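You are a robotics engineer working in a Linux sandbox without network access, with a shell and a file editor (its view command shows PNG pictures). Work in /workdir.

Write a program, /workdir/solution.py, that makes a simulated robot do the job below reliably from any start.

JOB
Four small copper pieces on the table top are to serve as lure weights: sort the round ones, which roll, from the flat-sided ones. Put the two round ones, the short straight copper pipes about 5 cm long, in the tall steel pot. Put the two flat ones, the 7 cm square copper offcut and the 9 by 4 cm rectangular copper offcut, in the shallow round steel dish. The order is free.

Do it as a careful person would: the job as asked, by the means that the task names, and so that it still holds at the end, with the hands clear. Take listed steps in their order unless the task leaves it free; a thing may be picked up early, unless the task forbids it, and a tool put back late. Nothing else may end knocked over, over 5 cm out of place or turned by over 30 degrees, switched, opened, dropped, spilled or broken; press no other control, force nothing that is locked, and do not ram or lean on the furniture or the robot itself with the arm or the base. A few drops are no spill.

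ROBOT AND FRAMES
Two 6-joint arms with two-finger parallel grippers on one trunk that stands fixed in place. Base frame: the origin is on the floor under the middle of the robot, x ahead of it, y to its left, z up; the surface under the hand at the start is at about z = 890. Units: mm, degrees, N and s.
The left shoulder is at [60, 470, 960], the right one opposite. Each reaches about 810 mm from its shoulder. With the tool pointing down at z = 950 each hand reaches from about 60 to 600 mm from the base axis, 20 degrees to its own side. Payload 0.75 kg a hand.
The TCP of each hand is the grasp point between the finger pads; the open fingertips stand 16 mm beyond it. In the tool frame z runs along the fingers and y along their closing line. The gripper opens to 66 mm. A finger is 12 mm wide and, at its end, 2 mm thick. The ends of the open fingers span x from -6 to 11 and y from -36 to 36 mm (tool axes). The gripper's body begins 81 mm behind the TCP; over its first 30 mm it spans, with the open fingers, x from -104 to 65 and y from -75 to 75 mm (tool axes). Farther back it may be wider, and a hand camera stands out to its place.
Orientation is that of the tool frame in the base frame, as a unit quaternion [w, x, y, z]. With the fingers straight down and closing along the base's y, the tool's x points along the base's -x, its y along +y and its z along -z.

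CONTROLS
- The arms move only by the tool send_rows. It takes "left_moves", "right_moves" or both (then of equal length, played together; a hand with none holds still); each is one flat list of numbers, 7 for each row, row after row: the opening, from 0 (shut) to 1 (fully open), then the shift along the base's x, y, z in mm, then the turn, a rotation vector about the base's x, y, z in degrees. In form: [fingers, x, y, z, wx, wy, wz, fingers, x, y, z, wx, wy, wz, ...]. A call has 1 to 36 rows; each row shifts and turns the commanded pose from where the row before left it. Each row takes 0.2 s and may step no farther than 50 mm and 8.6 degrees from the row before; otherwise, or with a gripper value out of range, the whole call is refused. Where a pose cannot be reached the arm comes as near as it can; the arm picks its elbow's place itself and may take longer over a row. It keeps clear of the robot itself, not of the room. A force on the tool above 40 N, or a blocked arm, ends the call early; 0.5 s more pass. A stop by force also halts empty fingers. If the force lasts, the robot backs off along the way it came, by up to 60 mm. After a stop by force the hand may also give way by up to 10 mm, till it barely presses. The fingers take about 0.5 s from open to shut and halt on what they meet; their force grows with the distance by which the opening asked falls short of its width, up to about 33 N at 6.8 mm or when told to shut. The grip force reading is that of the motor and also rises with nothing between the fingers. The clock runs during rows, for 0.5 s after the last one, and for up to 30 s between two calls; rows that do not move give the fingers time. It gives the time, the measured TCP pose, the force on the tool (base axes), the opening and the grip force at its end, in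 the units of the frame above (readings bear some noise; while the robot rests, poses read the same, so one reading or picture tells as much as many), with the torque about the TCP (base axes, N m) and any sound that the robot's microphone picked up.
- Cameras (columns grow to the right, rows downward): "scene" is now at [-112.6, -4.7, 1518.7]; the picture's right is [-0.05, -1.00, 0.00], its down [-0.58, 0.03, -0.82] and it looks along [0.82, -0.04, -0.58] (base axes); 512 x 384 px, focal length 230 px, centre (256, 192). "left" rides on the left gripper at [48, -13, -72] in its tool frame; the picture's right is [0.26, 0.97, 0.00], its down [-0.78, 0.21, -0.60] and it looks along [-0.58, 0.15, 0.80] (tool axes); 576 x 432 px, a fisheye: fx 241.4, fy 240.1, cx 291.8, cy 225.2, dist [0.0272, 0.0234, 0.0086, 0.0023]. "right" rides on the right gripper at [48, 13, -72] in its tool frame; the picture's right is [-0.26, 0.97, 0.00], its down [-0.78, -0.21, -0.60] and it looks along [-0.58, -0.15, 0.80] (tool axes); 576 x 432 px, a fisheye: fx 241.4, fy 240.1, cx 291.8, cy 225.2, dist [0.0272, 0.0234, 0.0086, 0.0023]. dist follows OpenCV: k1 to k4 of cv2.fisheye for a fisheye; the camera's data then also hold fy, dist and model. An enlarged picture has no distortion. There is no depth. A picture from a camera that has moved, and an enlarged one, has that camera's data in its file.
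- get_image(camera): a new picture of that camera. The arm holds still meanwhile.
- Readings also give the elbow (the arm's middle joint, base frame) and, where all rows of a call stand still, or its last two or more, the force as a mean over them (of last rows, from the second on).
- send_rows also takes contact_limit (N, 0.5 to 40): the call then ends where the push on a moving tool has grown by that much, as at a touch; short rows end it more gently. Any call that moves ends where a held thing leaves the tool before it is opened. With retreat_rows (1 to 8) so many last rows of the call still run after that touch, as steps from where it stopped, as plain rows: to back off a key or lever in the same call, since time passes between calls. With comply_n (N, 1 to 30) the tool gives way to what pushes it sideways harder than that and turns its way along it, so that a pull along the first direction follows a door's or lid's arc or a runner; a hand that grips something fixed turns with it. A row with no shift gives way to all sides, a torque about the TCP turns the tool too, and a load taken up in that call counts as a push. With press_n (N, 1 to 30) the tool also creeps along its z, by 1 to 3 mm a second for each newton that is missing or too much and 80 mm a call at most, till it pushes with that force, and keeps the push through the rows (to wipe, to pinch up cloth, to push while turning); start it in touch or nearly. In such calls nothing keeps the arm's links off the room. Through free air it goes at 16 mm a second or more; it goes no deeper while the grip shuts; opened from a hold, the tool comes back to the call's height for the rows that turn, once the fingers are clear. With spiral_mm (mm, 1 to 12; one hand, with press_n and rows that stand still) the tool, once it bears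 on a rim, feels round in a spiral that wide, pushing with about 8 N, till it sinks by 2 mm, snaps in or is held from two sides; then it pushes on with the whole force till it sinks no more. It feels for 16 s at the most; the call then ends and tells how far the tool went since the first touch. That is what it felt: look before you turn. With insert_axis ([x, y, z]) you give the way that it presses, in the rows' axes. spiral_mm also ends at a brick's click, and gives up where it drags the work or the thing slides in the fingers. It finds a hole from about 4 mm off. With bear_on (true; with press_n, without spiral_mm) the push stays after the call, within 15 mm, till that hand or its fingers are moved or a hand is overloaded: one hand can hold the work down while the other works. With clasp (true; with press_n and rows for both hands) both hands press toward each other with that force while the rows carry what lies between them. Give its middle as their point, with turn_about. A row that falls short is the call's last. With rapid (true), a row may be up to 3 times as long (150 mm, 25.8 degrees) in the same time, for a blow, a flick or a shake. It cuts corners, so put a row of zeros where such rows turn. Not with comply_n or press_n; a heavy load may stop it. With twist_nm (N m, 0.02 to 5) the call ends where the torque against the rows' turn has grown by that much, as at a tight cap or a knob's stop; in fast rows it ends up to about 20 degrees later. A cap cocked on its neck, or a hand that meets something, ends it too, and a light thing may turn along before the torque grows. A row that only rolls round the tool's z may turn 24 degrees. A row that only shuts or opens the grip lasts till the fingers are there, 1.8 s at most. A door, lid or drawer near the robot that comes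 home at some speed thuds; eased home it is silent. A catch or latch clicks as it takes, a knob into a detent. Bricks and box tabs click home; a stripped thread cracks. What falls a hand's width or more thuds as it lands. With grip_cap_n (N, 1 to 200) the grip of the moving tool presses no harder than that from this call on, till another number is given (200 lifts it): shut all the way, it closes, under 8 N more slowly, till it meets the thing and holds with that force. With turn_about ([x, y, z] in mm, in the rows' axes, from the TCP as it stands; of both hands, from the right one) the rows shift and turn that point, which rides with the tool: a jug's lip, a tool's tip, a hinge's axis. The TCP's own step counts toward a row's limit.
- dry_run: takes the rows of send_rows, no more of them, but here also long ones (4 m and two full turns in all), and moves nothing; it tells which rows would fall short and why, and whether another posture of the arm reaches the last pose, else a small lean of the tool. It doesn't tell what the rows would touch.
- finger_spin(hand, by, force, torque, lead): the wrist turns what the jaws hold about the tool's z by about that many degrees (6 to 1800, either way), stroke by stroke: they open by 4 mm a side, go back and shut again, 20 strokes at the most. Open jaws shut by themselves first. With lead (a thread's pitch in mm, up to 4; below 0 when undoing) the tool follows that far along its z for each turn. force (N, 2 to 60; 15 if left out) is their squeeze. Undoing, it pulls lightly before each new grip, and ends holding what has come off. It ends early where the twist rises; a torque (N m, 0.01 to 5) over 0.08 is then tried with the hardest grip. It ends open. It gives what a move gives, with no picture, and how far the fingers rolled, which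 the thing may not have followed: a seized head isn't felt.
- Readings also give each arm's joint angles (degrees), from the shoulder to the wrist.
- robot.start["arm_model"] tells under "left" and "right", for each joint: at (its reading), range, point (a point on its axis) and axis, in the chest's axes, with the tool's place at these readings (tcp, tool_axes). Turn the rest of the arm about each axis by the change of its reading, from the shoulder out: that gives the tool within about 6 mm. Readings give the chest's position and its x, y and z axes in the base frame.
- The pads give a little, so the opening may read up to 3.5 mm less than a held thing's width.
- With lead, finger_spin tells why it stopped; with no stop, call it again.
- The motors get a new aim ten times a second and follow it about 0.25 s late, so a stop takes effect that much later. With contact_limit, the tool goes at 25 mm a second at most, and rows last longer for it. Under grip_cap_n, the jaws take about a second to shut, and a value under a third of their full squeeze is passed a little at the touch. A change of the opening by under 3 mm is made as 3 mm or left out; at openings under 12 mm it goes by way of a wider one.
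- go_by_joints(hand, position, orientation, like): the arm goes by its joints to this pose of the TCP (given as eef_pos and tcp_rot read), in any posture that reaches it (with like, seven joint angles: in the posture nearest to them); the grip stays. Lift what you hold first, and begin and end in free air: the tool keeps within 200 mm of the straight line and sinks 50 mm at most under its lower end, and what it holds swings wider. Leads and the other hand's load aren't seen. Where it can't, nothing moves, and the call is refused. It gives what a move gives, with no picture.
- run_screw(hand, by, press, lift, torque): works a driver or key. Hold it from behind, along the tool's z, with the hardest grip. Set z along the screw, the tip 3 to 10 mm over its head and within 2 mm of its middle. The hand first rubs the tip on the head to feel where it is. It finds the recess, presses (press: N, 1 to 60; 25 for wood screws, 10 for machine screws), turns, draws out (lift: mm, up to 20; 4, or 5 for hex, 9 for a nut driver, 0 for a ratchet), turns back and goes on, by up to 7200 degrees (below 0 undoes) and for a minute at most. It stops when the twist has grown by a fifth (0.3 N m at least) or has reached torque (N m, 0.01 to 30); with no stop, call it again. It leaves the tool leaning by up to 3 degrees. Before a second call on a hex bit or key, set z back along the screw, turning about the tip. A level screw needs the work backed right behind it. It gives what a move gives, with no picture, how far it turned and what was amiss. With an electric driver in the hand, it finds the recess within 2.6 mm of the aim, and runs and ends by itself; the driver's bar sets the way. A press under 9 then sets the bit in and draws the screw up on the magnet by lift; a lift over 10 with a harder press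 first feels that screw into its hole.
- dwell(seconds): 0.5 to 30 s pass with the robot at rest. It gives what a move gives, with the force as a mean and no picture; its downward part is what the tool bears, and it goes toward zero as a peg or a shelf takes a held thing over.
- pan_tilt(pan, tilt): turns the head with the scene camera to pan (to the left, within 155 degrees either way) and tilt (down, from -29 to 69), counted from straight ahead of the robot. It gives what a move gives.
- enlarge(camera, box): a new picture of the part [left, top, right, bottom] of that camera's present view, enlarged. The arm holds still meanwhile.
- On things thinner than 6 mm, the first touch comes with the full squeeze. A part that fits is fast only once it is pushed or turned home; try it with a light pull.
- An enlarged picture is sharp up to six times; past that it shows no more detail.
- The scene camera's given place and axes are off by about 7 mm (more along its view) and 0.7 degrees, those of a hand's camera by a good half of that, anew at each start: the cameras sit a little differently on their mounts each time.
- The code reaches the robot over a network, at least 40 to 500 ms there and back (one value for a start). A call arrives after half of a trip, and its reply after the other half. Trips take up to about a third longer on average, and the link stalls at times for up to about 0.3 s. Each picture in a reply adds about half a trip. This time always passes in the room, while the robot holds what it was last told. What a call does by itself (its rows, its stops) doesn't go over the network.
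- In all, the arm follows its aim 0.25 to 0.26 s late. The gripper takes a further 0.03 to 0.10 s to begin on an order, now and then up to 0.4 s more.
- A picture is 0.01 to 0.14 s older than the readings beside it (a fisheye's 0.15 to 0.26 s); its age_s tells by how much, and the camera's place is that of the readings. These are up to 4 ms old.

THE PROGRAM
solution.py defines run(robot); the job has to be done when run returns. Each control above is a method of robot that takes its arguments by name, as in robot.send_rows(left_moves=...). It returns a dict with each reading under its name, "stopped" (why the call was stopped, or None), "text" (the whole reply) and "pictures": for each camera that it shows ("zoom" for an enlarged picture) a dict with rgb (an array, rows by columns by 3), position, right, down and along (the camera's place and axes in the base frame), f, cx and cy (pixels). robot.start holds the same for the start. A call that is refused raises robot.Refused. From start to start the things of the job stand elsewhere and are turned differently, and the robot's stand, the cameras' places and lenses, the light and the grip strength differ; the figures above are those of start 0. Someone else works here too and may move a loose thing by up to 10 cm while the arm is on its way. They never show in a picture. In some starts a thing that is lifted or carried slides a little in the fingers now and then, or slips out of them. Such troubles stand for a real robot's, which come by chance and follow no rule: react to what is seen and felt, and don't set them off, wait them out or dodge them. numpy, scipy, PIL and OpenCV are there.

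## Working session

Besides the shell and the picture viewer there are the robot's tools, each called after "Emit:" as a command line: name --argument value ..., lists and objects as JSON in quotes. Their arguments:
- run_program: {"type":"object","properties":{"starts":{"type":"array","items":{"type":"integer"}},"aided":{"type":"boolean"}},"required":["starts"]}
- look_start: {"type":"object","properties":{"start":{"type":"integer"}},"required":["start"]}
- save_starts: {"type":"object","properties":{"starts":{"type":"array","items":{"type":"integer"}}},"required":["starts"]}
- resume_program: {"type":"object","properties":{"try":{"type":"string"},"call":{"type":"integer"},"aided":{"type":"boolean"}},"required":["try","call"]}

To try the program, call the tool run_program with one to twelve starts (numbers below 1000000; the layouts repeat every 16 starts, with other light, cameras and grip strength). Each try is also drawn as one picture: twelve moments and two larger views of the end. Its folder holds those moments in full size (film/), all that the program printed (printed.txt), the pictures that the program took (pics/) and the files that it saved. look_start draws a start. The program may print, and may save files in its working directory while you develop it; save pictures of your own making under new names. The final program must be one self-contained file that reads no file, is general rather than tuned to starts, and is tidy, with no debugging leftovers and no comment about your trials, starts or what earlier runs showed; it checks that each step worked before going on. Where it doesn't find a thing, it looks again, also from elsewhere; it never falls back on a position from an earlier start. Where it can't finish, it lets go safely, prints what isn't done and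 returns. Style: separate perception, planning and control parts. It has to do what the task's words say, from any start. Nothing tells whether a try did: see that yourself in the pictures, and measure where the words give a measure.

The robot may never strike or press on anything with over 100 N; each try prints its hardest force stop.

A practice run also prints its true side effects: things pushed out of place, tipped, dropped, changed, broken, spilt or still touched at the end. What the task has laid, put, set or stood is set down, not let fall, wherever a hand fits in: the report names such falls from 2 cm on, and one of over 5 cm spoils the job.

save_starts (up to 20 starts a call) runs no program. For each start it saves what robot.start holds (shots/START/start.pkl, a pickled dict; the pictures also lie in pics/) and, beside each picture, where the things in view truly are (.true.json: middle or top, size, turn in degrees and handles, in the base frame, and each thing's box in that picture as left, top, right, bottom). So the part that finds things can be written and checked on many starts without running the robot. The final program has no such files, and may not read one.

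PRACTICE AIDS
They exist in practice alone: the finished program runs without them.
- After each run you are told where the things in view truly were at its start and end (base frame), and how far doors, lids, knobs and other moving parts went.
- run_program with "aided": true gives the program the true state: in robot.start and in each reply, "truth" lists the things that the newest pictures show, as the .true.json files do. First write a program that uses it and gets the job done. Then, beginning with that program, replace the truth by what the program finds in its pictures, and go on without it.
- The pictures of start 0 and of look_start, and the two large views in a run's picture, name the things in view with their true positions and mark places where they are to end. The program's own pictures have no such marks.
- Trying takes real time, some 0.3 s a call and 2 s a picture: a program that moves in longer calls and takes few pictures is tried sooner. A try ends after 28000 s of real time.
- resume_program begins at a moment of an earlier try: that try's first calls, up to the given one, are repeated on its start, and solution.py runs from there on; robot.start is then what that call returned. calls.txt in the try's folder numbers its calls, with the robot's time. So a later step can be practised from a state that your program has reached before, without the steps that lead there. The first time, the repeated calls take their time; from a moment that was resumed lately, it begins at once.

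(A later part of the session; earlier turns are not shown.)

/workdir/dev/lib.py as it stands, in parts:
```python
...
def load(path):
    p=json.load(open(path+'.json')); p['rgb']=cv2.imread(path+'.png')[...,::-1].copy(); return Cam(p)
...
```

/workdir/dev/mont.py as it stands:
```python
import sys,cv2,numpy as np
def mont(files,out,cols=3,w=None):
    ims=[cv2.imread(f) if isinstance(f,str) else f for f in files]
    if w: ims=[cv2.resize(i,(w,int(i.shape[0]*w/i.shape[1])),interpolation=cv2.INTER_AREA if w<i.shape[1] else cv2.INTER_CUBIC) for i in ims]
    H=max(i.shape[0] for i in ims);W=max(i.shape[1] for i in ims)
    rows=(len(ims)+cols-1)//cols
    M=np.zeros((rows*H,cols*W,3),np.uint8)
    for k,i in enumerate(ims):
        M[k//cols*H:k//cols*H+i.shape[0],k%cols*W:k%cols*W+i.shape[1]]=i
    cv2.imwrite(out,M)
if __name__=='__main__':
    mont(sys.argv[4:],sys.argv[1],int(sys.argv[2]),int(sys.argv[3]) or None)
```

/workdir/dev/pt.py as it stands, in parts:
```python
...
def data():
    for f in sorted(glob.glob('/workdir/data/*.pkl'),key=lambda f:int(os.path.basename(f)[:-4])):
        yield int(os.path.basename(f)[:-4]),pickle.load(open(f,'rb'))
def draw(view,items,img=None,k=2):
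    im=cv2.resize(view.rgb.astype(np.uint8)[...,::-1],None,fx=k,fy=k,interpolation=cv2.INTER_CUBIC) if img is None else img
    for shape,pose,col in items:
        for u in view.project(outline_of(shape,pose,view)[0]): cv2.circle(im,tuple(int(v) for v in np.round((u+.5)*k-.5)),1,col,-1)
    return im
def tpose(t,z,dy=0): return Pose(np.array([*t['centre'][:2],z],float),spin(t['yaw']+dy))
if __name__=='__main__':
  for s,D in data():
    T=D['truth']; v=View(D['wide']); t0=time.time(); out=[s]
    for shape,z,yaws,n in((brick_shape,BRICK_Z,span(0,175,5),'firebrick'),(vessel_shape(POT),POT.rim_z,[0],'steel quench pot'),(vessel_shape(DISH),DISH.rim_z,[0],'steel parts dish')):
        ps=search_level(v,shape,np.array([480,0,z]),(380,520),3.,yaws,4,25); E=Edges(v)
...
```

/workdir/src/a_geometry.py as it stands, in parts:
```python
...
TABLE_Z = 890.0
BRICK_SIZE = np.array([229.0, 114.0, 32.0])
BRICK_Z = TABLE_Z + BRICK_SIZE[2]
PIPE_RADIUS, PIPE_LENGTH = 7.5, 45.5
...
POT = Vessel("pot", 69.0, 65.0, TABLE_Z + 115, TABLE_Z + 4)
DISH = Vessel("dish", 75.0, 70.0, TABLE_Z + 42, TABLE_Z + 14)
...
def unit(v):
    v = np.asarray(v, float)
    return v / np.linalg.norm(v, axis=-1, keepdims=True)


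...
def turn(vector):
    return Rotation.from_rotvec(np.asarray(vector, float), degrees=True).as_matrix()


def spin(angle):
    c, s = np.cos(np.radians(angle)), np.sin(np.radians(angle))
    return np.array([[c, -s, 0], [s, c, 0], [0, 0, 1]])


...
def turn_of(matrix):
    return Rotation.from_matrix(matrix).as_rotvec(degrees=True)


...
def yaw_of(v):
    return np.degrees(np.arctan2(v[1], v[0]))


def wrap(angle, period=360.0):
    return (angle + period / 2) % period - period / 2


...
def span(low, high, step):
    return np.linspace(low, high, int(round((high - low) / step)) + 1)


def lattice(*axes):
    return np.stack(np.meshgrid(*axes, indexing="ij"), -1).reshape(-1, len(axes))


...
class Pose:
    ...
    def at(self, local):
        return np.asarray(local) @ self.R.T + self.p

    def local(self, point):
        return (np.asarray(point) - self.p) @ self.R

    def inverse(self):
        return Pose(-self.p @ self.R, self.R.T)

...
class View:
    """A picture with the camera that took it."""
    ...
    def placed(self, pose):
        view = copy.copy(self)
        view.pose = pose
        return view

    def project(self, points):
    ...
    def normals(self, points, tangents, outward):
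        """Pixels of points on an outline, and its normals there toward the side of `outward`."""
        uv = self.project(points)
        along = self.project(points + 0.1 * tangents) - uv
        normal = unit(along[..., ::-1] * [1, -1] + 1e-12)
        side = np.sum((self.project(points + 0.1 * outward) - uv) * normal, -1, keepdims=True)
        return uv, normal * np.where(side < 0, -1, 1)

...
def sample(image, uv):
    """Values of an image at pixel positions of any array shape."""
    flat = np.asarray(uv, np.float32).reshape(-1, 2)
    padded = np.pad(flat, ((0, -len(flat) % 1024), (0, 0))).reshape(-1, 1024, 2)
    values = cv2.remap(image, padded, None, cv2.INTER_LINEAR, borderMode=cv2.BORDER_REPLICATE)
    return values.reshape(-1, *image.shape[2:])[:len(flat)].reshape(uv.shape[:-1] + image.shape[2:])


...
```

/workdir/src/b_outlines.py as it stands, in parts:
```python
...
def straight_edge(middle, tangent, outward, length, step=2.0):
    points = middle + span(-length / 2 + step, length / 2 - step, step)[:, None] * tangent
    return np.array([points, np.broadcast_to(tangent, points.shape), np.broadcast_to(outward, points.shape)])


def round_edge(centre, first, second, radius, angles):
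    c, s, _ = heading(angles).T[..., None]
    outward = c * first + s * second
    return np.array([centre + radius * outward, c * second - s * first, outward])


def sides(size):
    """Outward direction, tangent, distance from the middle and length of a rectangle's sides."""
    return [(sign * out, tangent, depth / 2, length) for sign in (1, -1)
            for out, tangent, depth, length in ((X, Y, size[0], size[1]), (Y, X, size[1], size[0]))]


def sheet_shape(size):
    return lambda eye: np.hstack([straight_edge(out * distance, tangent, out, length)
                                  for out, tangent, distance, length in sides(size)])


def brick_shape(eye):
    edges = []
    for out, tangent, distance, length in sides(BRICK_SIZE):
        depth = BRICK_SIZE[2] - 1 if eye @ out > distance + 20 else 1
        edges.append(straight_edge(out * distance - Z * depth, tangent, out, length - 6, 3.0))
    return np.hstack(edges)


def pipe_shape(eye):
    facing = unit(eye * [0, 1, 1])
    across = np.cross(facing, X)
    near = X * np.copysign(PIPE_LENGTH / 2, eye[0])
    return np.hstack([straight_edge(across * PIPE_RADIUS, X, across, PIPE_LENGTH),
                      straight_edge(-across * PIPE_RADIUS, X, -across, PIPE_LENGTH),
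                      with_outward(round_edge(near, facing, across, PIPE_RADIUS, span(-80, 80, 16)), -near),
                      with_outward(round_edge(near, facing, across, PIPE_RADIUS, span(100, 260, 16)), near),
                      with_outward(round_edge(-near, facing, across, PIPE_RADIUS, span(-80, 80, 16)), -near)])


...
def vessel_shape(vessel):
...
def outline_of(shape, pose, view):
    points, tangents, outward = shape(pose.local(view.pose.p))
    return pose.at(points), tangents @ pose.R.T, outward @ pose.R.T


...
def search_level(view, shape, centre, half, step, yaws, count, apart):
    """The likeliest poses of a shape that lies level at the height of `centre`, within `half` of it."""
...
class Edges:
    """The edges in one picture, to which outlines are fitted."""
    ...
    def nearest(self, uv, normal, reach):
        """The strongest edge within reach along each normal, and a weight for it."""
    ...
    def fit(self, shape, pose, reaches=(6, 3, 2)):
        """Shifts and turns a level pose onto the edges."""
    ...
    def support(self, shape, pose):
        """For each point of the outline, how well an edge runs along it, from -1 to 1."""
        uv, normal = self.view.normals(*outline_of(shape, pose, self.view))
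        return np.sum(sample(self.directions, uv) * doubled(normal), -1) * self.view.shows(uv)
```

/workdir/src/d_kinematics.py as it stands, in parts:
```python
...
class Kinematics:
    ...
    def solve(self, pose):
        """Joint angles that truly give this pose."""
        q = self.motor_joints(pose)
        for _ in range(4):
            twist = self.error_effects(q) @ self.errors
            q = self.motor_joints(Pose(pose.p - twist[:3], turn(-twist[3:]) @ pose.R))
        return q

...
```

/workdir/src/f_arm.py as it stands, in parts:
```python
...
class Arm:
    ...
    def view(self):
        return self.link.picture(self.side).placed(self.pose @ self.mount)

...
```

```bash
cd /workdir; cat >> src/b_outlines.py <<'EOF'


def level_camera(view, brick):
    """The error of the head camera's pose, in its own frame, that shows in the brick's known size and height."""
    edges, twist, shift = Edges(view), np.zeros(6), np.zeros(3)
    doubt = np.array([5, 5, 8, 0.6, 0.6, 0.6])
    points = brick_shape(brick.local(view.pose.p))[0]

    def moved(twist, shift):
        camera = view.placed(view.pose @ Pose(twist[:3], turn(twist[3:])))
        return camera, Pose(brick.p + [shift[0], shift[1], 0], spin(shift[2]) @ brick.R)

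    for reach in (12, 6, 3, 2):
        camera, pose = moved(twist, shift)
        uv, normal = camera.normals(*outline_of(lambda _: brick_shape(brick.local(view.pose.p)), pose, camera))
        found, weight = edges.nearest(uv, normal, reach)

        def misfit(v):
            camera, pose = moved(v[:6], v[6:])
            return np.r_[np.sum((camera.project(pose.at(points)) - found) * normal, -1) * weight,
                         v[:6] / doubt * 0.6, v[6:] / 100]

        fitted = least_squares(misfit, np.r_[twist, shift], loss="soft_l1", f_scale=reach / 4).x
        twist, shift = fitted[:6], fitted[6:]
    return Pose(twist[:3], turn(twist[3:])), moved(twist, shift)[1]
EOF
cat > dev/p2.py <<'EOF'
from pt import *
ims=[];A=[]
for s,D in data():
    T=D['truth']; v=View(D['wide']); z=View(D['brick'])
    b=search_level(v,brick_shape,np.array([480,0,BRICK_Z]),(380,520),3.,span(0,175,5),1,25)[0]; b=Edges(v).fit(brick_shape,b,(2,1.5))
    b=Edges(z).fit(brick_shape,b,(10,5))
    fix,b=level_camera(z,b); z=z.placed(z.pose@fix)
    tb=tpose(T['firebrick'],922); 
    if b.R[:,0]@tb.R[:,0]<0: b=Pose(b.p,b.R@spin(180))
    G=b@tb.inverse()   # truth->cam frame
    out=[s,'fix',fix.p,turn_of(fix.R),'b',b.p-tb.p,round(yaw_of(G.R[:,0]),1),round(float(Edges(z).support(brick_shape,b).mean()),2)]
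    zc=View(D['brick'])
    for k,ves,n in(('pot',POT,'steel quench pot'),('dish',DISH,'steel parts dish')):
        q=View(D[k]); w=q.placed(z.pose@(zc.pose.inverse()@q.pose)); E=Edges(w); tp=G@tpose(T[n],ves.rim_z)
        p=E.fit(vessel_shape(ves),tp,(10,6,3,2)); 
        rs=span(-6,6,.5)+ves.rim_radius
        pts,tan,o=outline_of(vessel_shape(ves),p,w)[0][:120],*[a[:120] for a in outline_of(vessel_shape(ves),p,w)[1:]]
        uv,nn=w.normals(pts,tan,o); f,wt=E.nearest(uv,nn,6); 
        out+=[k,p.p[:2]-tp.p[:2],round(float(E.support(vessel_shape(ves),p).mean()),2),'dr %.1f'%np.median(((f-uv)*nn).sum(1))]
        if s in(16,20,24): ims.append(draw(w,[(vessel_shape(ves),tp,(0,255,0))]+([(lambda e:round_edge(-Z*d,X,Y,r,span(0,357,3)),tp,c) for d,r,c in ()]) ))
    D['fixed']=z.pose; D['G']=G; D['b']=b; pickle.dump({k:(dict(p=v.p,R=v.R) if isinstance(v,Pose) else v) for k,v in D.items()},open(f'/workdir/data/{s}.pkl','wb'))
    print(*out)
mont(ims,'/workdir/dev/m0.png',2,760)
EOF
cd dev; python3 p2.py
```

```text
16 fix [0.  0.3 0.6] [ 0.8 -0.2  0.2] b [12.4 -5.2  0. ] -0.4 0.96 pot [ 3.2 -0.4] 0.86 dr 0.8 dish [-1.2 -1. ] 0.79 dr 0.7
17 fix [-0.1  1.9  7.1] [ 0.1  0.4 -0.4] b [6.1 4.5 0. ] 0.1 0.95 pot [ 1.2 -0.3] 0.91 dr 0.2 dish [-1.4 -0.4] 0.84 dr 0.5
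18 fix [-0.   1.4  4.1] [ 0.5  0.  -0. ] b [13.8  2.4  0. ] -0.2 0.96 pot [1.  0.5] 0.88 dr 0.8 dish [ 1.3 -1. ] 0.82 dr 0.5
19 fix [0.  1.5 4.6] [ 0.9 -0.   0. ] b [13.  -2.4  0. ] -0.3 0.99 pot [ 2.9 -0.2] 0.79 dr 1.2 dish [-0.6 -1.2] 0.71 dr 1.1
20 fix [0.  1.2 2.9] [ 2.1  0.3 -0.3] b [11.7 -2.4  0. ] 0.0 0.92 pot [3.6 0.3] 0.88 dr 0.5 dish [-0.9 -0.5] 0.82 dr 1.3
21 fix [-0.1  2.2 10. ] [ 0.3  0.4 -0.4] b [13.4 -8.1  0. ] 0.3 0.97 pot [1.6 0. ] 0.85 dr 1.0 dish [ 2.3 -2.5] 0.78 dr 0.7
22 fix [-0.1  2.8 15.5] [ 1.6  0.5 -0.4] b [19.8 -1.3  0. ] 0.8 0.93 pot [ 1.4 -0.6] 0.9 dr 0.5 dish [ 1.4 -1.9] 0.78 dr 0.5
23 fix [-0.1  2.7 14.5] [ 0.9  0.5 -0.4] b [15.4 -2.6  0. ] 0.7 0.94 pot [ 3.2 -1.3] 0.69 dr 2.0 dish [-0.4 -2.5] 0.69 dr 2.3
24 fix [-0.1  2.9 24.8] [ 0.8  0.8 -0.7] b [ 24.6 -16.9   0. ] -0.6 0.92 pot [-0.  0.] 0.86 dr 1.3 dish [ 2.1 -2.1] 0.7 dr 0.7
25 fix [0.  0.4 0.7] [ 1.3 -0.2  0.2] b [ 15.8 -10.    0. ] -0.9 0.99 pot [ 2.5 -0.1] 0.84 dr 1.0 dish [ 0.1 -1.6] 0.75 dr 1.5
26 fix [ 0.  -1.5 -4.8] [-0.4 -0.3  0.2] b [ 5.5 -9.4  0. ] -0.5 0.97 pot [ 2.1 -1.8] 0.9 dr 0.0 dish [-0.2 -2.8] 0.72 dr 1.0
27 fix [ 0.   2.9 19.5] [ 1.  -0.1  0.1] b [20.   4.5  0. ] 0.7 0.98 pot [4.1 1. ] 0.78 dr 1.2 dish [-0.8 -0.9] 0.71 dr 0.8
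28 fix [0.  1.3 3.7] [ 0.5 -0.3  0.2] b [10.3 -4.   0. ] 0.4 0.98 pot [ 3.8 -0.6] 0.72 dr 2.0 dish [ 2.2 -2.2] 0.67 dr 1.0
29 fix [-0.   2.9 18.4] [ 1.2  0.2 -0.2] b [13.7 -9.1  0. ] -0.6 0.97 pot [ 0.  -0.2] 0.9 dr 0.0 dish [-1.3 -0.5] 0.78 dr 0.5
31 fix [-0.   2.7 15.9] [ 1.1  0.3 -0.3] b [15.9 -4.2  0. ] 0.1 0.97 pot [0.9 0.8] 0.85 dr 1.0 dish [ 0.  -1.7] 0.72 dr 2.0
```

View /workdir/dev/m0.png

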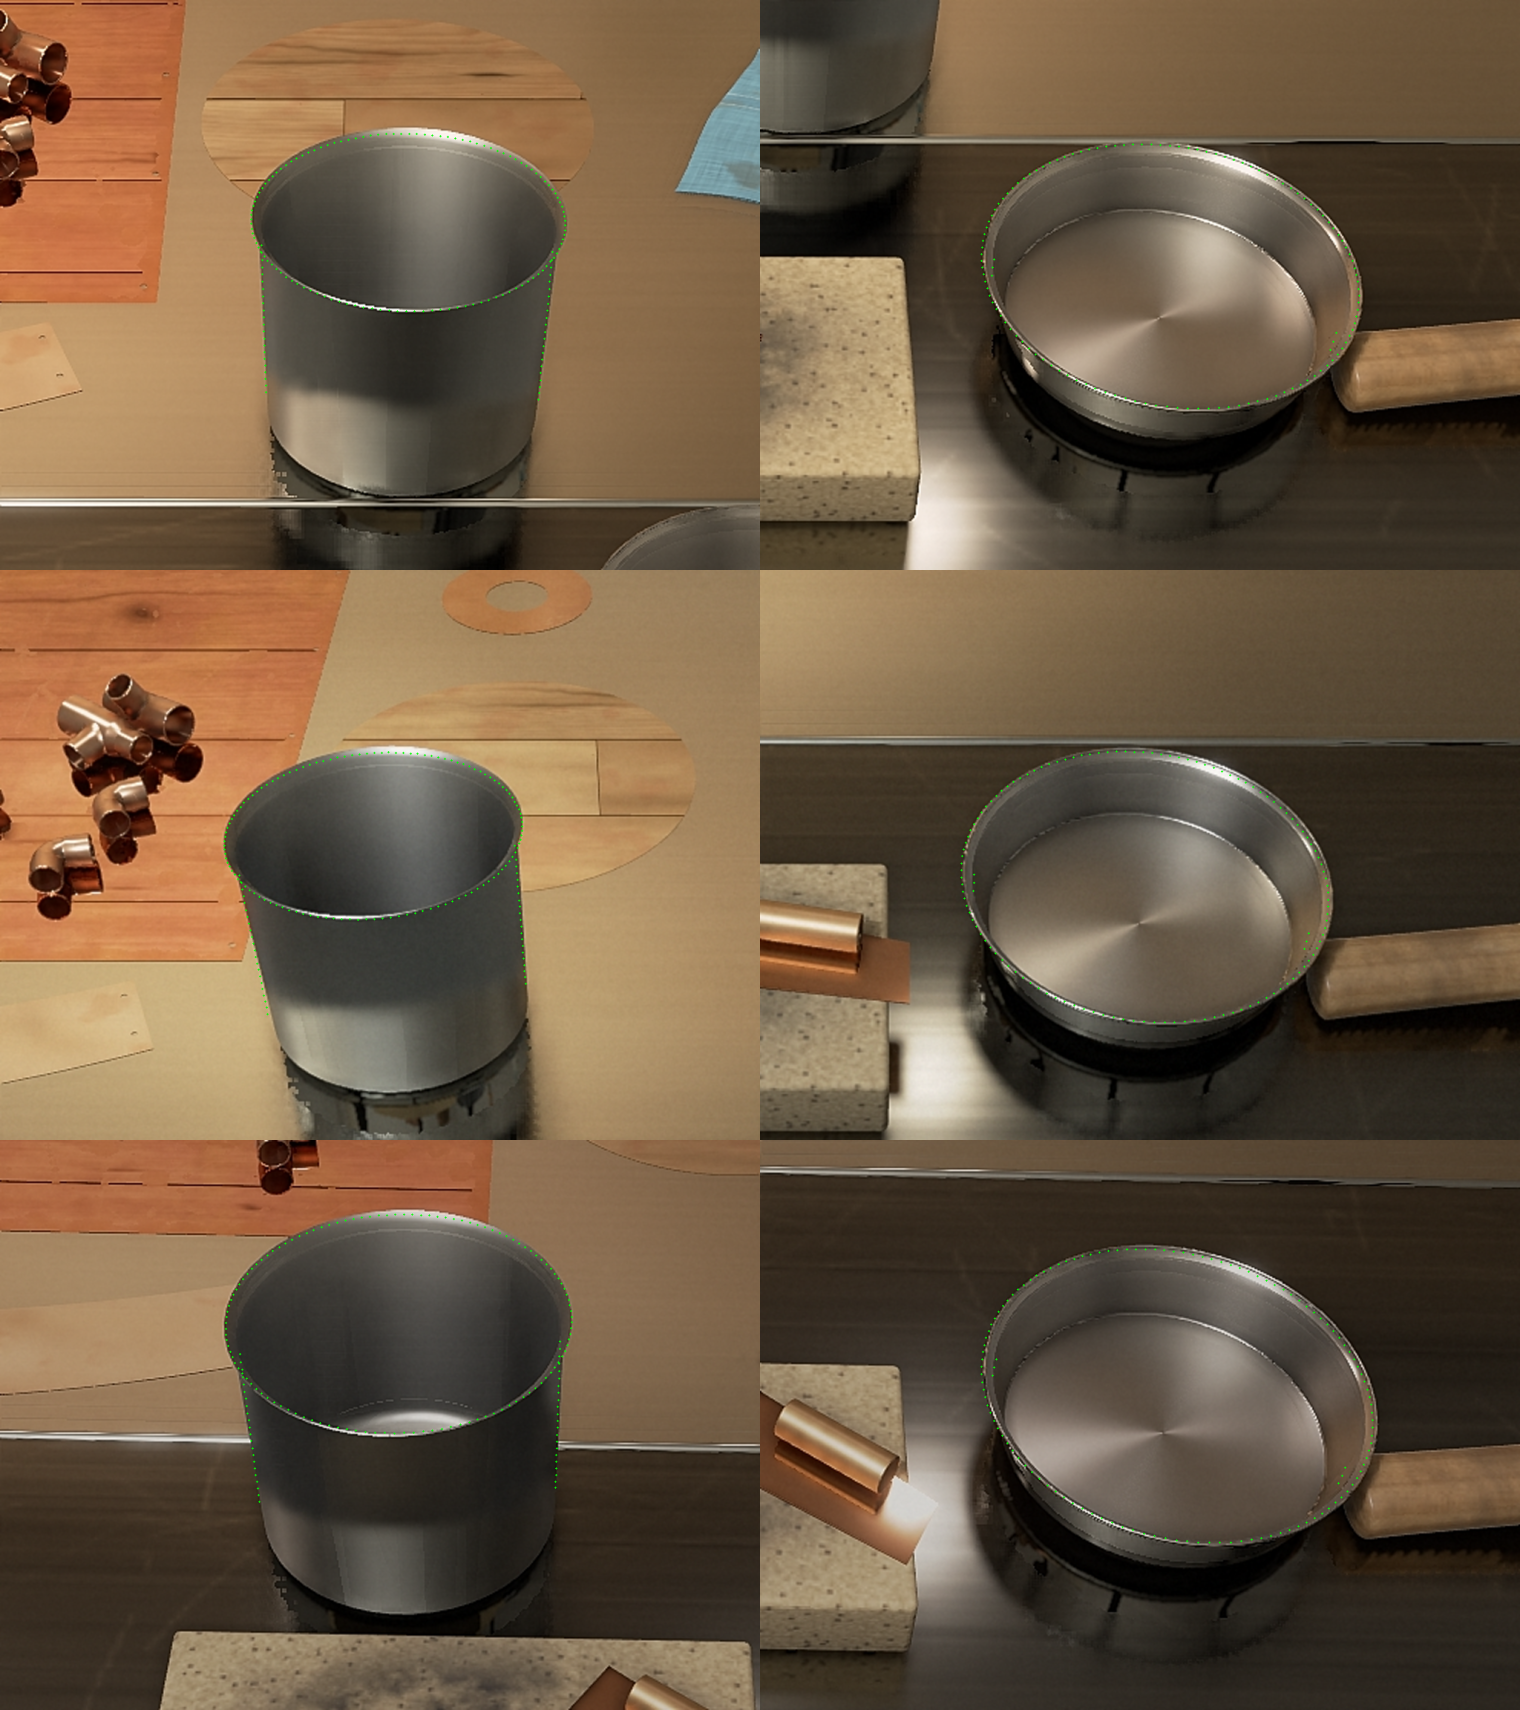

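```bash
cd /workdir; python3 - <<'EOF'
s=open('src/b_outlines.py').read()
a=s.index('def brick_shape'); b=s.index('def pipe_shape')
s=s[:a]+'''def brick_shape(eye):
    edges = []
    for out, tangent, distance, length in sides(BRICK_SIZE):
        depth = BRICK_SIZE[2] - BRICK_ROUNDING if eye @ out > distance else BRICK_ROUNDING
        core = out * (distance - BRICK_ROUNDING) - Z * depth
        grazed = unit(np.cross(tangent, eye - core))
        edges.append(straight_edge(core + grazed * np.copysign(BRICK_ROUNDING, grazed @ out), tangent, out,
                                   length - 6, 3.0))
    return np.hstack(edges)


'''+s[b:]
open('src/b_outlines.py','w').write(s)
s=open('src/a_geometry.py').read()
s=s.replace("BRICK_Z = TABLE_Z","BRICK_ROUNDING = 3.0\nBRICK_Z = TABLE_Z",1)
open('src/a_geometry.py','w').write(s)
EOF
cat > dev/p3.py <<'EOF'
from pt import *
import exp
DD=list(data())
for r in (2,3,4,5):
  exp.BRICK_ROUNDING=r; A=[]
  for s,D in DD:
    T=D['truth']; z=View(D['brick']); tb=tpose(T['firebrick'],922)
    b=search_level(z,brick_shape,tb.p,(200,200),2.,span(80,100,2),1,25)[0]
    fix,b=level_camera(z,b); z=z.placed(z.pose@fix)
    if b.R[:,0]@tb.R[:,0]<0: b=Pose(b.p,b.R@spin(180))
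    G=b@tb.inverse(); zc=View(D['brick']); row=[*fix.p,*turn_of(fix.R),*(b.p-tb.p)[:2]]
    for k,ves,n in(('pot',POT,'steel quench pot'),('dish',DISH,'steel parts dish')):
        q=View(D[k]); w=q.placed(z.pose@(zc.pose.inverse()@q.pose)); tp=G@tpose(T[n],ves.rim_z)
        row+=list((Edges(w).fit(vessel_shape(ves),tp,(10,6,3,2)).p-tp.p)[:2])
    A.append(row)
  print(r,np.mean(A,0),'\n ',np.std(A,0))
s,D=DD[0]; z=View(D['brick']); im=z.rgb.astype(np.uint8)[...,::-1]
mont([cv2.resize(c,None,fx=5,fy=5,interpolation=cv2.INTER_CUBIC) for c in(im[120:180,430:490],im[260:320,430:490],im[260:320,50:110])],'/workdir/dev/m0.png',3)
EOF
cd dev; python3 p3.py
```

```text
2 [-0.   1.5  7.8  0.6  0.1 -0.1 10.2 -4.1  1.1 -0.4  0.4 -1.3] 
  [0.  1.3 7.9 0.6 0.3 0.3 4.5 5.5 1.2 0.6 1.1 0.9]
3 [-0.   0.4  2.5 -0.1  0.1 -0.1 -0.8 -3.1 -2.6 -0.7 -0.  -0.6] 
  [0.  1.7 7.4 0.6 0.3 0.3 3.7 5.7 1.2 0.7 0.4 0.7]
4 [  0.   -0.6  -2.4  -0.8  -0.    0.  -11.6  -1.9  -5.5  -0.9  -0.4   0. ] 
  [0.  1.7 7.3 0.6 0.4 0.3 3.5 6.1 1.6 1.  0.4 0.7]
5 [  0.   -1.6  -7.6  -1.6  -0.2   0.1 -23.   -0.2  -7.1  -1.1  -1.    0.7] 
  [0.  1.3 7.3 0.6 0.4 0.3 3.5 6.1 2.1 1.2 0.8 0.8]
```

View /workdir/dev/m0.png

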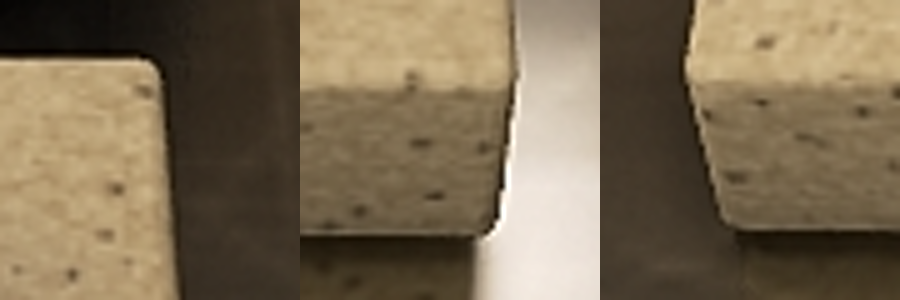

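```bash
cd /workdir; sed -i 's/BRICK_ROUNDING = 3.0/BRICK_ROUNDING = 2.8/' src/a_geometry.py; cd dev; python3 p2.py >/dev/null; cat > p4.py <<'EOF'
from pt import *
P=lambda d:Pose(d['p'],d['R'])
def redness(E,pts): return sample(E.tones,E.view.project(pts))[...,1]
def inner(size,step=4): return lattice(span(-size[0]/2+3,size[0]/2-3,step),span(-size[1]/2+3,size[1]/2-3,step),[0])
for s,D in data():
    T=D['truth']; z=View(D['brick']).placed(P(D['fixed'])); G=P(D['G']); b=P(D['b']); E=Edges(z); t0=time.time()
    base=np.median(redness(E,b.at(inner(BRICK_SIZE))))
    print(s,'base %.2f'%base)
    for n,size in(('sq',(70,70)),('rect',(90,40))):
        sh=sheet_shape(size); tp=G@tpose(T[n],923); o=[]
        for p in search_level(z,sh,b.p+Z,(110,160),1.25,span(0,87 if n=='sq' else 177,3),3,15):
            p=E.fit(sh,p,(4,2)); o+=[np.r_[(p.p-tp.p)[:2],wrap(yaw_of(p.R[:,0])-yaw_of(tp.R[:,0]),90 if n=='sq' else 180)],'%.2f %.2f|'%(E.support(sh,p).mean(),np.mean(np.clip(redness(E,p.at(inner(size)))-base,0,.5)))]
        print('  ',n,*o)
    o=[]
    for p in search_level(z,pipe_shape,b.p+Z*8.5,(110,160),1.,span(0,175,5),5,12):
        p=E.fit(pipe_shape,p,(3,2)); tp=min([G@tpose(T[n],930.5,90) for n in('p45','p46')],key=lambda t:np.linalg.norm(t.p-p.p))
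        o+=[np.r_[(p.p-tp.p)[:2],wrap(yaw_of(p.R[:,0])-yaw_of(tp.R[:,0]),180)],'%.2f|'%E.support(pipe_shape,p).mean()]
    print('   pipe',*o,round(time.time()-t0,1))
EOF
python3 p4.py | sed 's/  */ /g'
```

```text
16 base 0.36
 sq [-1.3 -0.1 0.1] 0.52 0.39| [ -40. -154.6 -17.9] 0.51 0.02| [-38.8 2.8 -18. ] 0.50 0.22|
 rect [-0.5 -2.7 3.1] 0.71 0.44| [ 61.1 -43.6 -77.1] 0.58 0.01| [ 62.1 94.2 -76.9] 0.53 0.17|
 pipe [-1. -0.6 -1. ] 0.87| [-4.7 -0.8 -7.1] 0.79| [-69.1 -46.6 -77. ] 0.50| [-11.8 2. -0.4] 0.57| [10.3 15.8 3.4] 0.50| 0.8
17 base 0.15
 sq [-1. -0.4 -0.6] 0.49 0.40| [43.4 63.2 41.8] 0.47 0.00| [-0.3 63.2 42. ] 0.40 0.03|
 rect [ 97.9 7.6 -68.5] 0.69 0.00| [0.1 2.1 3.1] 0.63 0.46| [ 97.5 98.8 -69.2] 0.68 0.12|
 pipe [-1.2 -0.1 1.2] 0.85| [-0.8 -0.4 0.4] 0.81| [-12.6 -18.6 3.1] 0.54| [-11.3 3.4 3.2] 0.54| [-27.5 -14.1 3.3] 0.52| 0.8
18 base 0.24
 sq [-1. -0.3 0.3] 0.54 0.38| [ 33.7 77.2 -12. ] 0.46 0.00| [ 2.5 -17.2 0.6] 0.41 0.36|
 rect [-1.1 1.7 2.6] 0.54 0.44| [15.4 80.9 25.5] 0.51 0.37| [ 27.6 186.3 13.1] 0.49 0.00|
 pipe [-0.6 -0.4 0.1] 0.87| [-0.8 0.1 0.2] 0.85| [-11. 1.9 1. ] 0.61| [-25.5 -16.8 3.3] 0.53| [-11.2 -2.1 0.5] 0.58| 0.9
19 base 0.27
 sq [-0.3 -0.3 0.3] 0.57 0.33| [ 46.5 -163. 18.8] 0.50 0.21| [47.4 -5.4 18.9] 0.47 0.15|
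 rect [ 1.4 -1.8 2.6] 0.69 0.34| [ 14.2 -23.9 -24. ] 0.54 0.11| [ 15.7 163.8 -23.9] 0.51 0.19|
 pipe [-0.1 -0.4 0.2] 0.84| [-0.5 0.3 -0.1] 0.79| [-17.3 3.5 20.9] 0.60| [-11.9 19.5 2.4] 0.56| [-30.7 10.2 2.7] 0.58| 0.8
20 base 0.27
 sq [-0.4 -0.1 -0.6] 0.55 0.35| [ 48.5 -101. -39.9] 0.51 0.28| [ -19.6 -106.2 -32.9] 0.47 0.02|
 rect [1.9 0.3 4. ] 0.67 0.42| [29.7 11.7 11.4] 0.62 0.11| [-83.2 13.2 9.9] 0.54 0.02|
 pipe [-5.9 0.4 1.1] 0.67| [-0.6 -0. -1.5] 0.81| [-88.9 -9.8 11.1] 0.69| [-107. -8.9 11.4] 0.61| [ 22.8 -10.4 11.3] 0.58| 0.9
21 base 0.33
 sq [ 8.6 33.6 30.9] 0.51 0.16| [ 9.3 -123.8 31.4] 0.51 0.18| [-0.7 0.1 -0.5] 0.58 0.40|
 rect [-1.4 2.1 3. ] 0.59 0.43| [ 3.9 -36.9 -13.6] 0.53 0.04| [ 4.7 84.4 -45.2] 0.57 0.37|
 pipe [0.4 0.2 0. ] 0.84| [ 0.4 -0.1 0.7] 0.83| [ 37.3 -40.7 76.3] 0.47| [-10.2 -1. -5. ] 0.47| [-10.8 -1.9 0.9] 0.62| 0.8
22 base 0.31
 sq [ 37. -109.5 -31.1] 0.52 0.02| [ 34.7 48. -31.3] 0.48 0.04| [-0.6 -0.2 -0.2] 0.49 0.38|
 rect [1.7 1. 2.5] 0.70 0.35| [ 8.8 91.9 13.3] 0.54 0.37| [-4.8 17.4 3.4] 0.54 0.34|
 pipe [-0.1 0.1 0.5] 0.80| [-1.7 0.3 -4.1] 0.68| [-24.8 -1.7 3.2] 0.53| [-47.4 -16.1 -19.3] 0.43| [ 63.3 -16.6 -18.3] 0.37| 0.8
23 base 0.38
 sq [-0.8 -0. 0.3] 0.59 0.41| [-1.4 16.6 25.9] 0.44 0.29| [-45.4 16.3 25.9] 0.47 0.15|
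 rect [ 32. 189.9 1.8] 0.58 0.13| [-1.7 1.5 1.7] 0.54 0.41| [ 45.3 140.7 -23.6] 0.58 0.38|
 pipe [ 0.2 -0.1 0.6] 0.80| [-0.8 0.2 -0.5] 0.69| [-11. -2.7 0.4] 0.66| [ 64.3 -3.3 -88. ] 0.40| [-10.7 0.6 -1.4] 0.57| 0.8
24 base 0.32
 sq [-1. 0.2 0.3] 0.55 0.37| [45.1 57. 29.9] 0.44 0.01| [ 43.5 -100.4 30.1] 0.42 0.24|
 rect [ 1.6 -0.8 2.6] 0.72 0.37| [35.8 14. 34.9] 0.54 0.11| [-80.9 37.1 34.8] 0.42 0.03|
 pipe [-0.5 -0.1 1.2] 0.83| [-3.3 1.1 7.9] 0.73| [-10.8 -1.6 0.7] 0.68| [29.1 -2.4 34.8] 0.36| [-23.8 8.8 3.9] 0.46| 0.8
25 base 0.27
 sq [-0.2 -0.1 0.3] 0.52 0.36| [ 29.7 -119.2 38.2] 0.45 0.04| [32.1 38.5 37.8] 0.47 0.12|
 rect [ 1.4 -1.5 2.6] 0.72 0.35| [ 18.9 109.7 -74.3] 0.55 0.36| [ 36.9 -42.3 -37. ] 0.49 0.01|
 pipe [-0.4 -0.3 1.3] 0.82| [-0.8 0.4 0.4] 0.87| [-33.5 4.3 2.8] 0.52| [-6. 26.2 2.4] 0.53| [ 57.3 -30. 53. ] 0.40| 0.8
26 base 0.27
 sq [-0. -2. -0.] 0.51 0.38| [ 42.7 94.4 -21.2] 0.48 0.01| [ 40.7 -65. -20.9] 0.45 0.21|
 rect [ 5.5 -14.6 -20.9] 0.57 0.30| [-1.3 0.1 3.5] 0.55 0.42| [-35.4 49. 89.1] 0.59 0.38|
 pipe [-5.5 -3. -1. ] 0.86| [ 0.5 -2.8 -0.2] 0.83| [-74.1 -20.8 69.6] 0.55| [ 14.8 -15.2 3.4] 0.59| [-11. -5.6 -4.7] 0.50| 0.8
27 base 0.55
 sq [39.2 78.7 45. ] 0.45 0.01| [-0.3 0.1 -0.2] 0.47 0.38| [-5.1 78.2 44.9] 0.41 0.01|
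 rect [-1. 2.2 3.1] 0.57 0.44| [101.6 59.1 -90. ] 0.51 0.00| [62.3 1. 89.9] 0.57 0.01|
 pipe [-0.4 0.3 -0.4] 0.85| [-0.5 -0.1 -0.3] 0.87| [-12.8 -0.2 -0.2] 0.67| [ 9.4 -19.7 3. ] 0.48| [-47.2 30.1 89.6] 0.45| 0.8
28 base 0.23
 sq [-1.1 -0.4 -0.6] 0.56 0.39| [ 32.2 -156.1 -18.6] 0.49 0.03| [ 31.5 1.5 -18. ] 0.43 0.20|
 rect [-0.5 -2.5 3.5] 0.63 0.43| [ 7.7 86.2 42.3] 0.55 0.37| [-71.1 -46.6 -65.9] 0.54 0.04|
 pipe [-0.6 -0.3 0.2] 0.86| [-0.6 0.2 -0.4] 0.82| [15.1 11.3 2.1] 0.61| [-64.5 -59.7 -64.7] 0.44| [-20.1 16.8 -18.8] 0.55| 0.8
29 base 0.29
 sq [-0.5 -0.9 -0.1] 0.56 0.36| [ 36.3 -87.6 40.8] 0.46 0.18| [37.9 69.9 41. ] 0.46 0.00|
 rect [ 1.1 -2.1 3.1] 0.69 0.44| [14.1 88.9 20.6] 0.50 0.36| [ 23.3 -10.5 -29. ] 0.46 0.23|
 pipe [-0.4 0.2 -0.1] 0.84| [-1.1 0.3 1.1] 0.88| [-32.3 7.9 3.8] 0.53| [-20.3 15.2 3.6] 0.50| [-72.5 3.6 60.9] 0.31| 0.9
31 base 0.33
 sq [19.9 3.6 28. ] 0.53 0.25| [-0.6 -0.2 -0.2] 0.50 0.35| [-24. 3.6 27.9] 0.48 0.18|
 rect [ 0.4 -2.3 2.7] 0.71 0.42| [17.6 -2.9 2.7] 0.58 0.36| [ 17.7 -24.1 4.7] 0.53 0.14|
 pipe [ 0.1 -0.4 0.5] 0.74| [-0.5 0.1 -0.7] 0.79| [-82.5 67.8 -86.5] 0.55| [ 46.4 -10. -85.5] 0.40| [10.7 19.5 2.3] 0.50| 0.9
```

```bash
cd /workdir/dev; cat > p5.py <<'EOF'
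from pt import *
P=lambda d:Pose(d['p'],d['R'])
ims={'sq':[],'rect':[]}
for s,D in data():
    T=D['truth']; z=View(D['brick']).placed(P(D['fixed'])); G=P(D['G'])
    for n in ims:
        tp=G@tpose(T[n],923); u,v=np.meshgrid(span(-55,55,.25),span(55,-55,-.25))
        ims[n].append(sample(z.rgb,z.project(tp.at(np.stack([u,v,0*u],-1)))))
out=[]
for n,(a,b) in(('sq',(35,35)),('rect',(45,20))):
    m=np.median(ims[n],0).astype(np.uint8)[...,::-1].copy()
    cv2.rectangle(m,(220-4*a,220-4*b),(220+4*a,220+4*b),(0,255,0),1); out.append(m)
    out.append(ims[n][1].astype(np.uint8)[...,::-1])
mont(out,'m0.png',4,360)
# fit sides
for n,size in(('sq',(70,70)),('rect',(90,40))):
    A=np.array(ims[n]); red=np.median(np.log(A[...,0]+12)-np.log(A[...,1]+12),0); lo=np.median(red[:20]); hi=np.percentile(red,90)
    m=(red>(lo+hi)/2).astype(np.uint8); c=max(cv2.findContours(m,cv2.RETR_EXTERNAL,cv2.CHAIN_APPROX_NONE)[0],key=len)
    q=cv2.approxPolyDP(c,8,True)[:,0]; print(n,((q-220)/4*[1,-1]).tolist())
    C=(c[:,0]-220)/4*[1,-1]; Q=(q-220)/4*[1,-1]; L=[]
    for i in range(len(Q)):
        a,b=Q[i],Q[(i+1)%len(Q)]; t=unit(b-a); nn=np.array([t[1],-t[0]]); k=(np.abs((C-a)@nn)<1.5)&((C-a)@t>5)&((C-b)@t<-5)
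        l=cv2.fitLine(C[k].astype(np.float32),cv2.DIST_HUBER,0,.01,.01)[:,0]; L.append((np.array([l[1],-l[0]]),l[2:]))
    print([np.linalg.solve([L[i-1][0],L[i][0]],[L[i-1][0]@L[i-1][1],L[i][0]@L[i][1]]).round(1).tolist() for i in range(len(L))])
EOF
python3 p5.py
```

```text
sq [[34.25, 34.25], [-10.75, 21.75], [-13.25, 18.75], [-13.25, 0.75], [-16.0, 3.5], [-33.75, -35.0], [34.5, -34.75]]Traceback (most recent call last):
  File "/workdir/dev/p5.py", line 23, in <module>
    l=cv2.fitLine(C[k].astype(np.float32),cv2.DIST_HUBER,0,.01,.01)[:,0]; L.append((np.array([l[1],-l[0]]),l[2:]))
      ~~~~~~~~~~~^^^^^^^^^^^^^^^^^^^^^^^^^^^^^^^^^^^^^^^^^^^^^^^^^^
cv2.error: OpenCV(4.12.0) /io/opencv/modules/imgproc/src/linefit.cpp:50: error: (-215:Assertion failed) count > 0 in function 'fitLine2D_wods'
```

View /workdir/dev/m0.png

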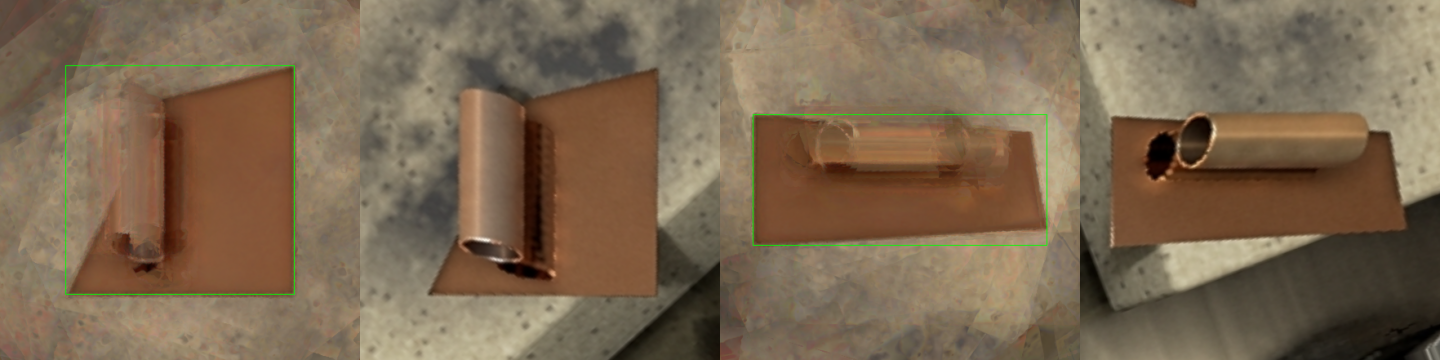

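```bash
cd /workdir; python3 - <<'EOF'
s=open('src/b_outlines.py').read()
a=s.index('def sheet_shape'); b=s.index('def brick_shape')
s=s[:a]+'''def sheet_shape(corners):
    edges = [straight_edge((a + b) / 2, unit(b - a), np.cross(unit(b - a), Z), np.linalg.norm(b - a))
             for a, b in zip(corners, np.roll(corners, -1, 0))]
    return lambda eye: np.hstack(edges)


'''+s[b:]
open('src/b_outlines.py','w').write(s)
EOF
cd dev; cat > p6.py <<'EOF'
from pt import *
P=lambda d:Pose(d['p'],d['R'])
C={'sq':np.array([[35,35,0],[-10.5,21,0],[-35,-35,0],[35,-35,0.]]),'rect':np.array([[40.5,15,0],[-45,20,0],[-45,-20,0],[45,-15,0.]])}
DD=[(D['truth'],Edges(View(D['brick']).placed(P(D['fixed']))),P(D['G'])) for s,D in data()]
for n,c in C.items():
  for it in range(2):
    sh=sheet_shape(c); pts=[];offs=[]
    for T,E,G in DD:
        tp=G@tpose(T[n],923); p=E.fit(sh,tp,(4,2)); offs.append(tp.local(p.p)); o=outline_of(sh,p,E.view); uv,nn=E.view.normals(*o); f,w=E.nearest(uv,nn,3)
        k=((E.view.project(o[0]+o[2])-uv)*nn).sum(1); pts.append(np.where(w>.7,((f-uv)*nn).sum(1)/k,np.nan))
    d=np.nanmedian(pts,0); P0,Tn,O=sh(None); Q=(P0+O*d[:,None])[:,:2]; L=[]
    for t in [unit(b-a) for a,b in zip(c,np.roll(c,-1,0))]:
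        k=(Tn@t>.999)&np.isfinite(d); l=cv2.fitLine(Q[k].astype(np.float32),cv2.DIST_HUBER,.3,.01,.01)[:,0]; L.append((np.array([l[1],-l[0]]),l[2:]))
    c=np.array([[*np.linalg.solve([L[i-1][0],L[i][0]],[L[i-1][0]@L[i-1][1],L[i][0]@L[i][1]]),0] for i in range(4)])
    print(n,c[:,:2].round(1).tolist(),np.mean(offs,0))
EOF
python3 p6.py 2>&1 | grep -v Warn
```

```text
sq [[35.2, 35.2], [-8.0, 23.9], [-35.1, -34.9], [34.8, -35.3]] [ 0.2 -0.1  0. ]
sq [[35.2, 35.1], [-6.5, 24.9], [-35.4, -34.9], [34.8, -35.3]] [ 0.2 -0.1  0. ]
rect [[40.4, 15.2], [-45.0, 20.1], [-45.0, -20.1], [45.2, -15.2]] [-0.  -0.3  0. ]
rect [[40.4, 15.2], [-45.0, 20.1], [-45.0, -20.0], [45.2, -15.2]] [-0.1 -0.3  0. ]
```

```bash
cd /workdir/dev; cat >> pt.py <<'EOF'
EOF
python3 - <<'EOF'
s=open('pt.py').read()
s=s.replace("if __name__","""import json
def loadv(path):
    p=json.load(open(path+'.json')); p['rgb']=cv2.imread(path+'.png')[...,::-1].copy(); return View(p)
P=lambda d:Pose(d['p'],d['R'])
LAY=pickle.load(open('/workdir/dev/layouts.pkl','rb'))
if __name__""")
open('pt.py','w').write(s)
EOF
cat > p7.py <<'EOF'
from pt import *
z=loadv('../runs/008_start5/pics/078_zoom'); T=LAY[5]; tb=tpose(T['firebrick'],922)
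b=search_level(z,brick_shape,tb.p,(200,200),2.,span(-100,-80,2),1,25)[0]; fix,b=level_camera(z,b); z=z.placed(z.pose@fix); G=b@tb.inverse(); E=Edges(z)
c=np.array([[35,35,0],[-6.5,25,0],[-35,-35,0],[35,-35,0.]])
for it in range(4):
    sh=sheet_shape(c); p=E.fit(sh,G@tpose(T['sq'],923),(4,2)); o=outline_of(sh,p,z); uv,nn=z.normals(*o); f,w=E.nearest(uv,nn,4)
    k=((z.project(o[0]+o[2])-uv)*nn).sum(1); d=((f-uv)*nn).sum(1)/k;  P0,Tn,O=sh(None); Q=(P0+O*d[:,None])[:,:2]; L=[]
    for t in [unit(b-a) for a,b in zip(c,np.roll(c,-1,0))]:
        k=(Tn@t>.999)&(w>.7); l=cv2.fitLine(Q[k].astype(np.float32),cv2.DIST_HUBER,.3,.01,.01)[:,0]; L.append((np.array([l[1],-l[0]]),l[2:]))
    c=np.array([[*np.linalg.solve([L[i-1][0],L[i][0]],[L[i-1][0]@L[i-1][1],L[i][0]@L[i][1]]),0] for i in range(4)])
    print(c[:,:2].round(1).tolist(),E.support(sh,p).mean())
u,v=np.meshgrid(span(-55,55,.25),span(55,-55,-.25)); im=sample(z.rgb,z.project(p.at(np.stack([u,v,0*u],-1)))).astype(np.uint8)[...,::-1]
mont([im]+[cv2.imread(f'../runs/008_start5/pics/{n}.png')[:441] for n in('164_zoom','127_right')],'m0.png',3,420)
EOF
python3 p7.py; ls ../runs/008_start5/pics | tail -32 | grep png | tr '\n' ' '
```

```text
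[[35.7, 36.0], [-3.8, 25.5], [-38.1, -35.4], [31.9, -40.2]] 0.4882616632880001
[[35.7, 36.3], [-3.4, 25.7], [-39.5, -37.3], [31.6, -36.9]] 0.6486102786246165
[[35.8, 36.4], [-3.5, 25.8], [-40.7, -39.0], [31.6, -33.4]] 0.6412447485942186
[[35.6, 36.6], [-3.5, 25.9], [-40.5, -38.3], [31.5, -34.1]] 0.6466887917561805
168_right.png 176_right.png 178_zoom.png 181_zoom.png 182_right.png 185_zoom.png 186_right.png 190_zoom.png 191_right.png 193_zoom.png 194_right.png 197_zoom.png 198_right.png 200_zoom.png 203_scene.png 204_zoom.png 
```

View /workdir/dev/m0.png

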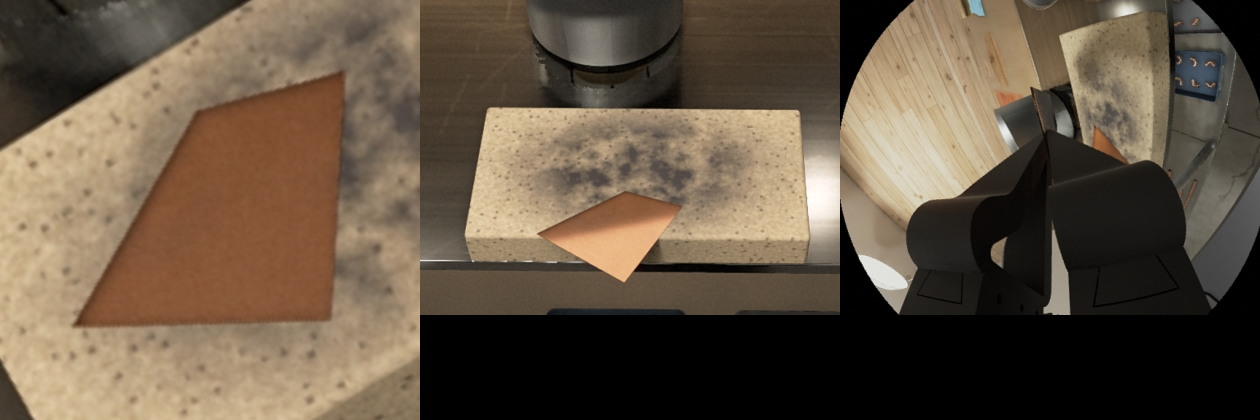

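```bash
cd /workdir/dev; cat >> p7.py <<'EOF'
print(fix.p,turn_of(fix.R),b.p,yaw_of(b.R[:,0]),E.support(brick_shape,b).mean(),z.focal,z.centre)
mont([draw(z,[(brick_shape,b,(0,255,0)),(sh,p,(255,0,0))])],'m0.png',1,800)
EOF
python3 p7.py | tail -1; cat ../runs/008_start5/pics/078_zoom.json
```

```text
[  0.   -3.7 -87.7] [-8.  -0.3  0.2] [177.6  38.9 922. ] -90.78666679768678 0.9083659406383644 [1298.7 1298.7] [330.3 102.1]
{"position": [-122.7, -0.0, 1498.8], "right": [-0.0002, -1.0, 0.0], "down": [-0.7435, 0.0001, -0.6688], "along": [0.6688, -0.0001, -0.7435], "f": 1298.7, "cx": 330.3, "cy": 102.1, "age_s": 0.043}
```

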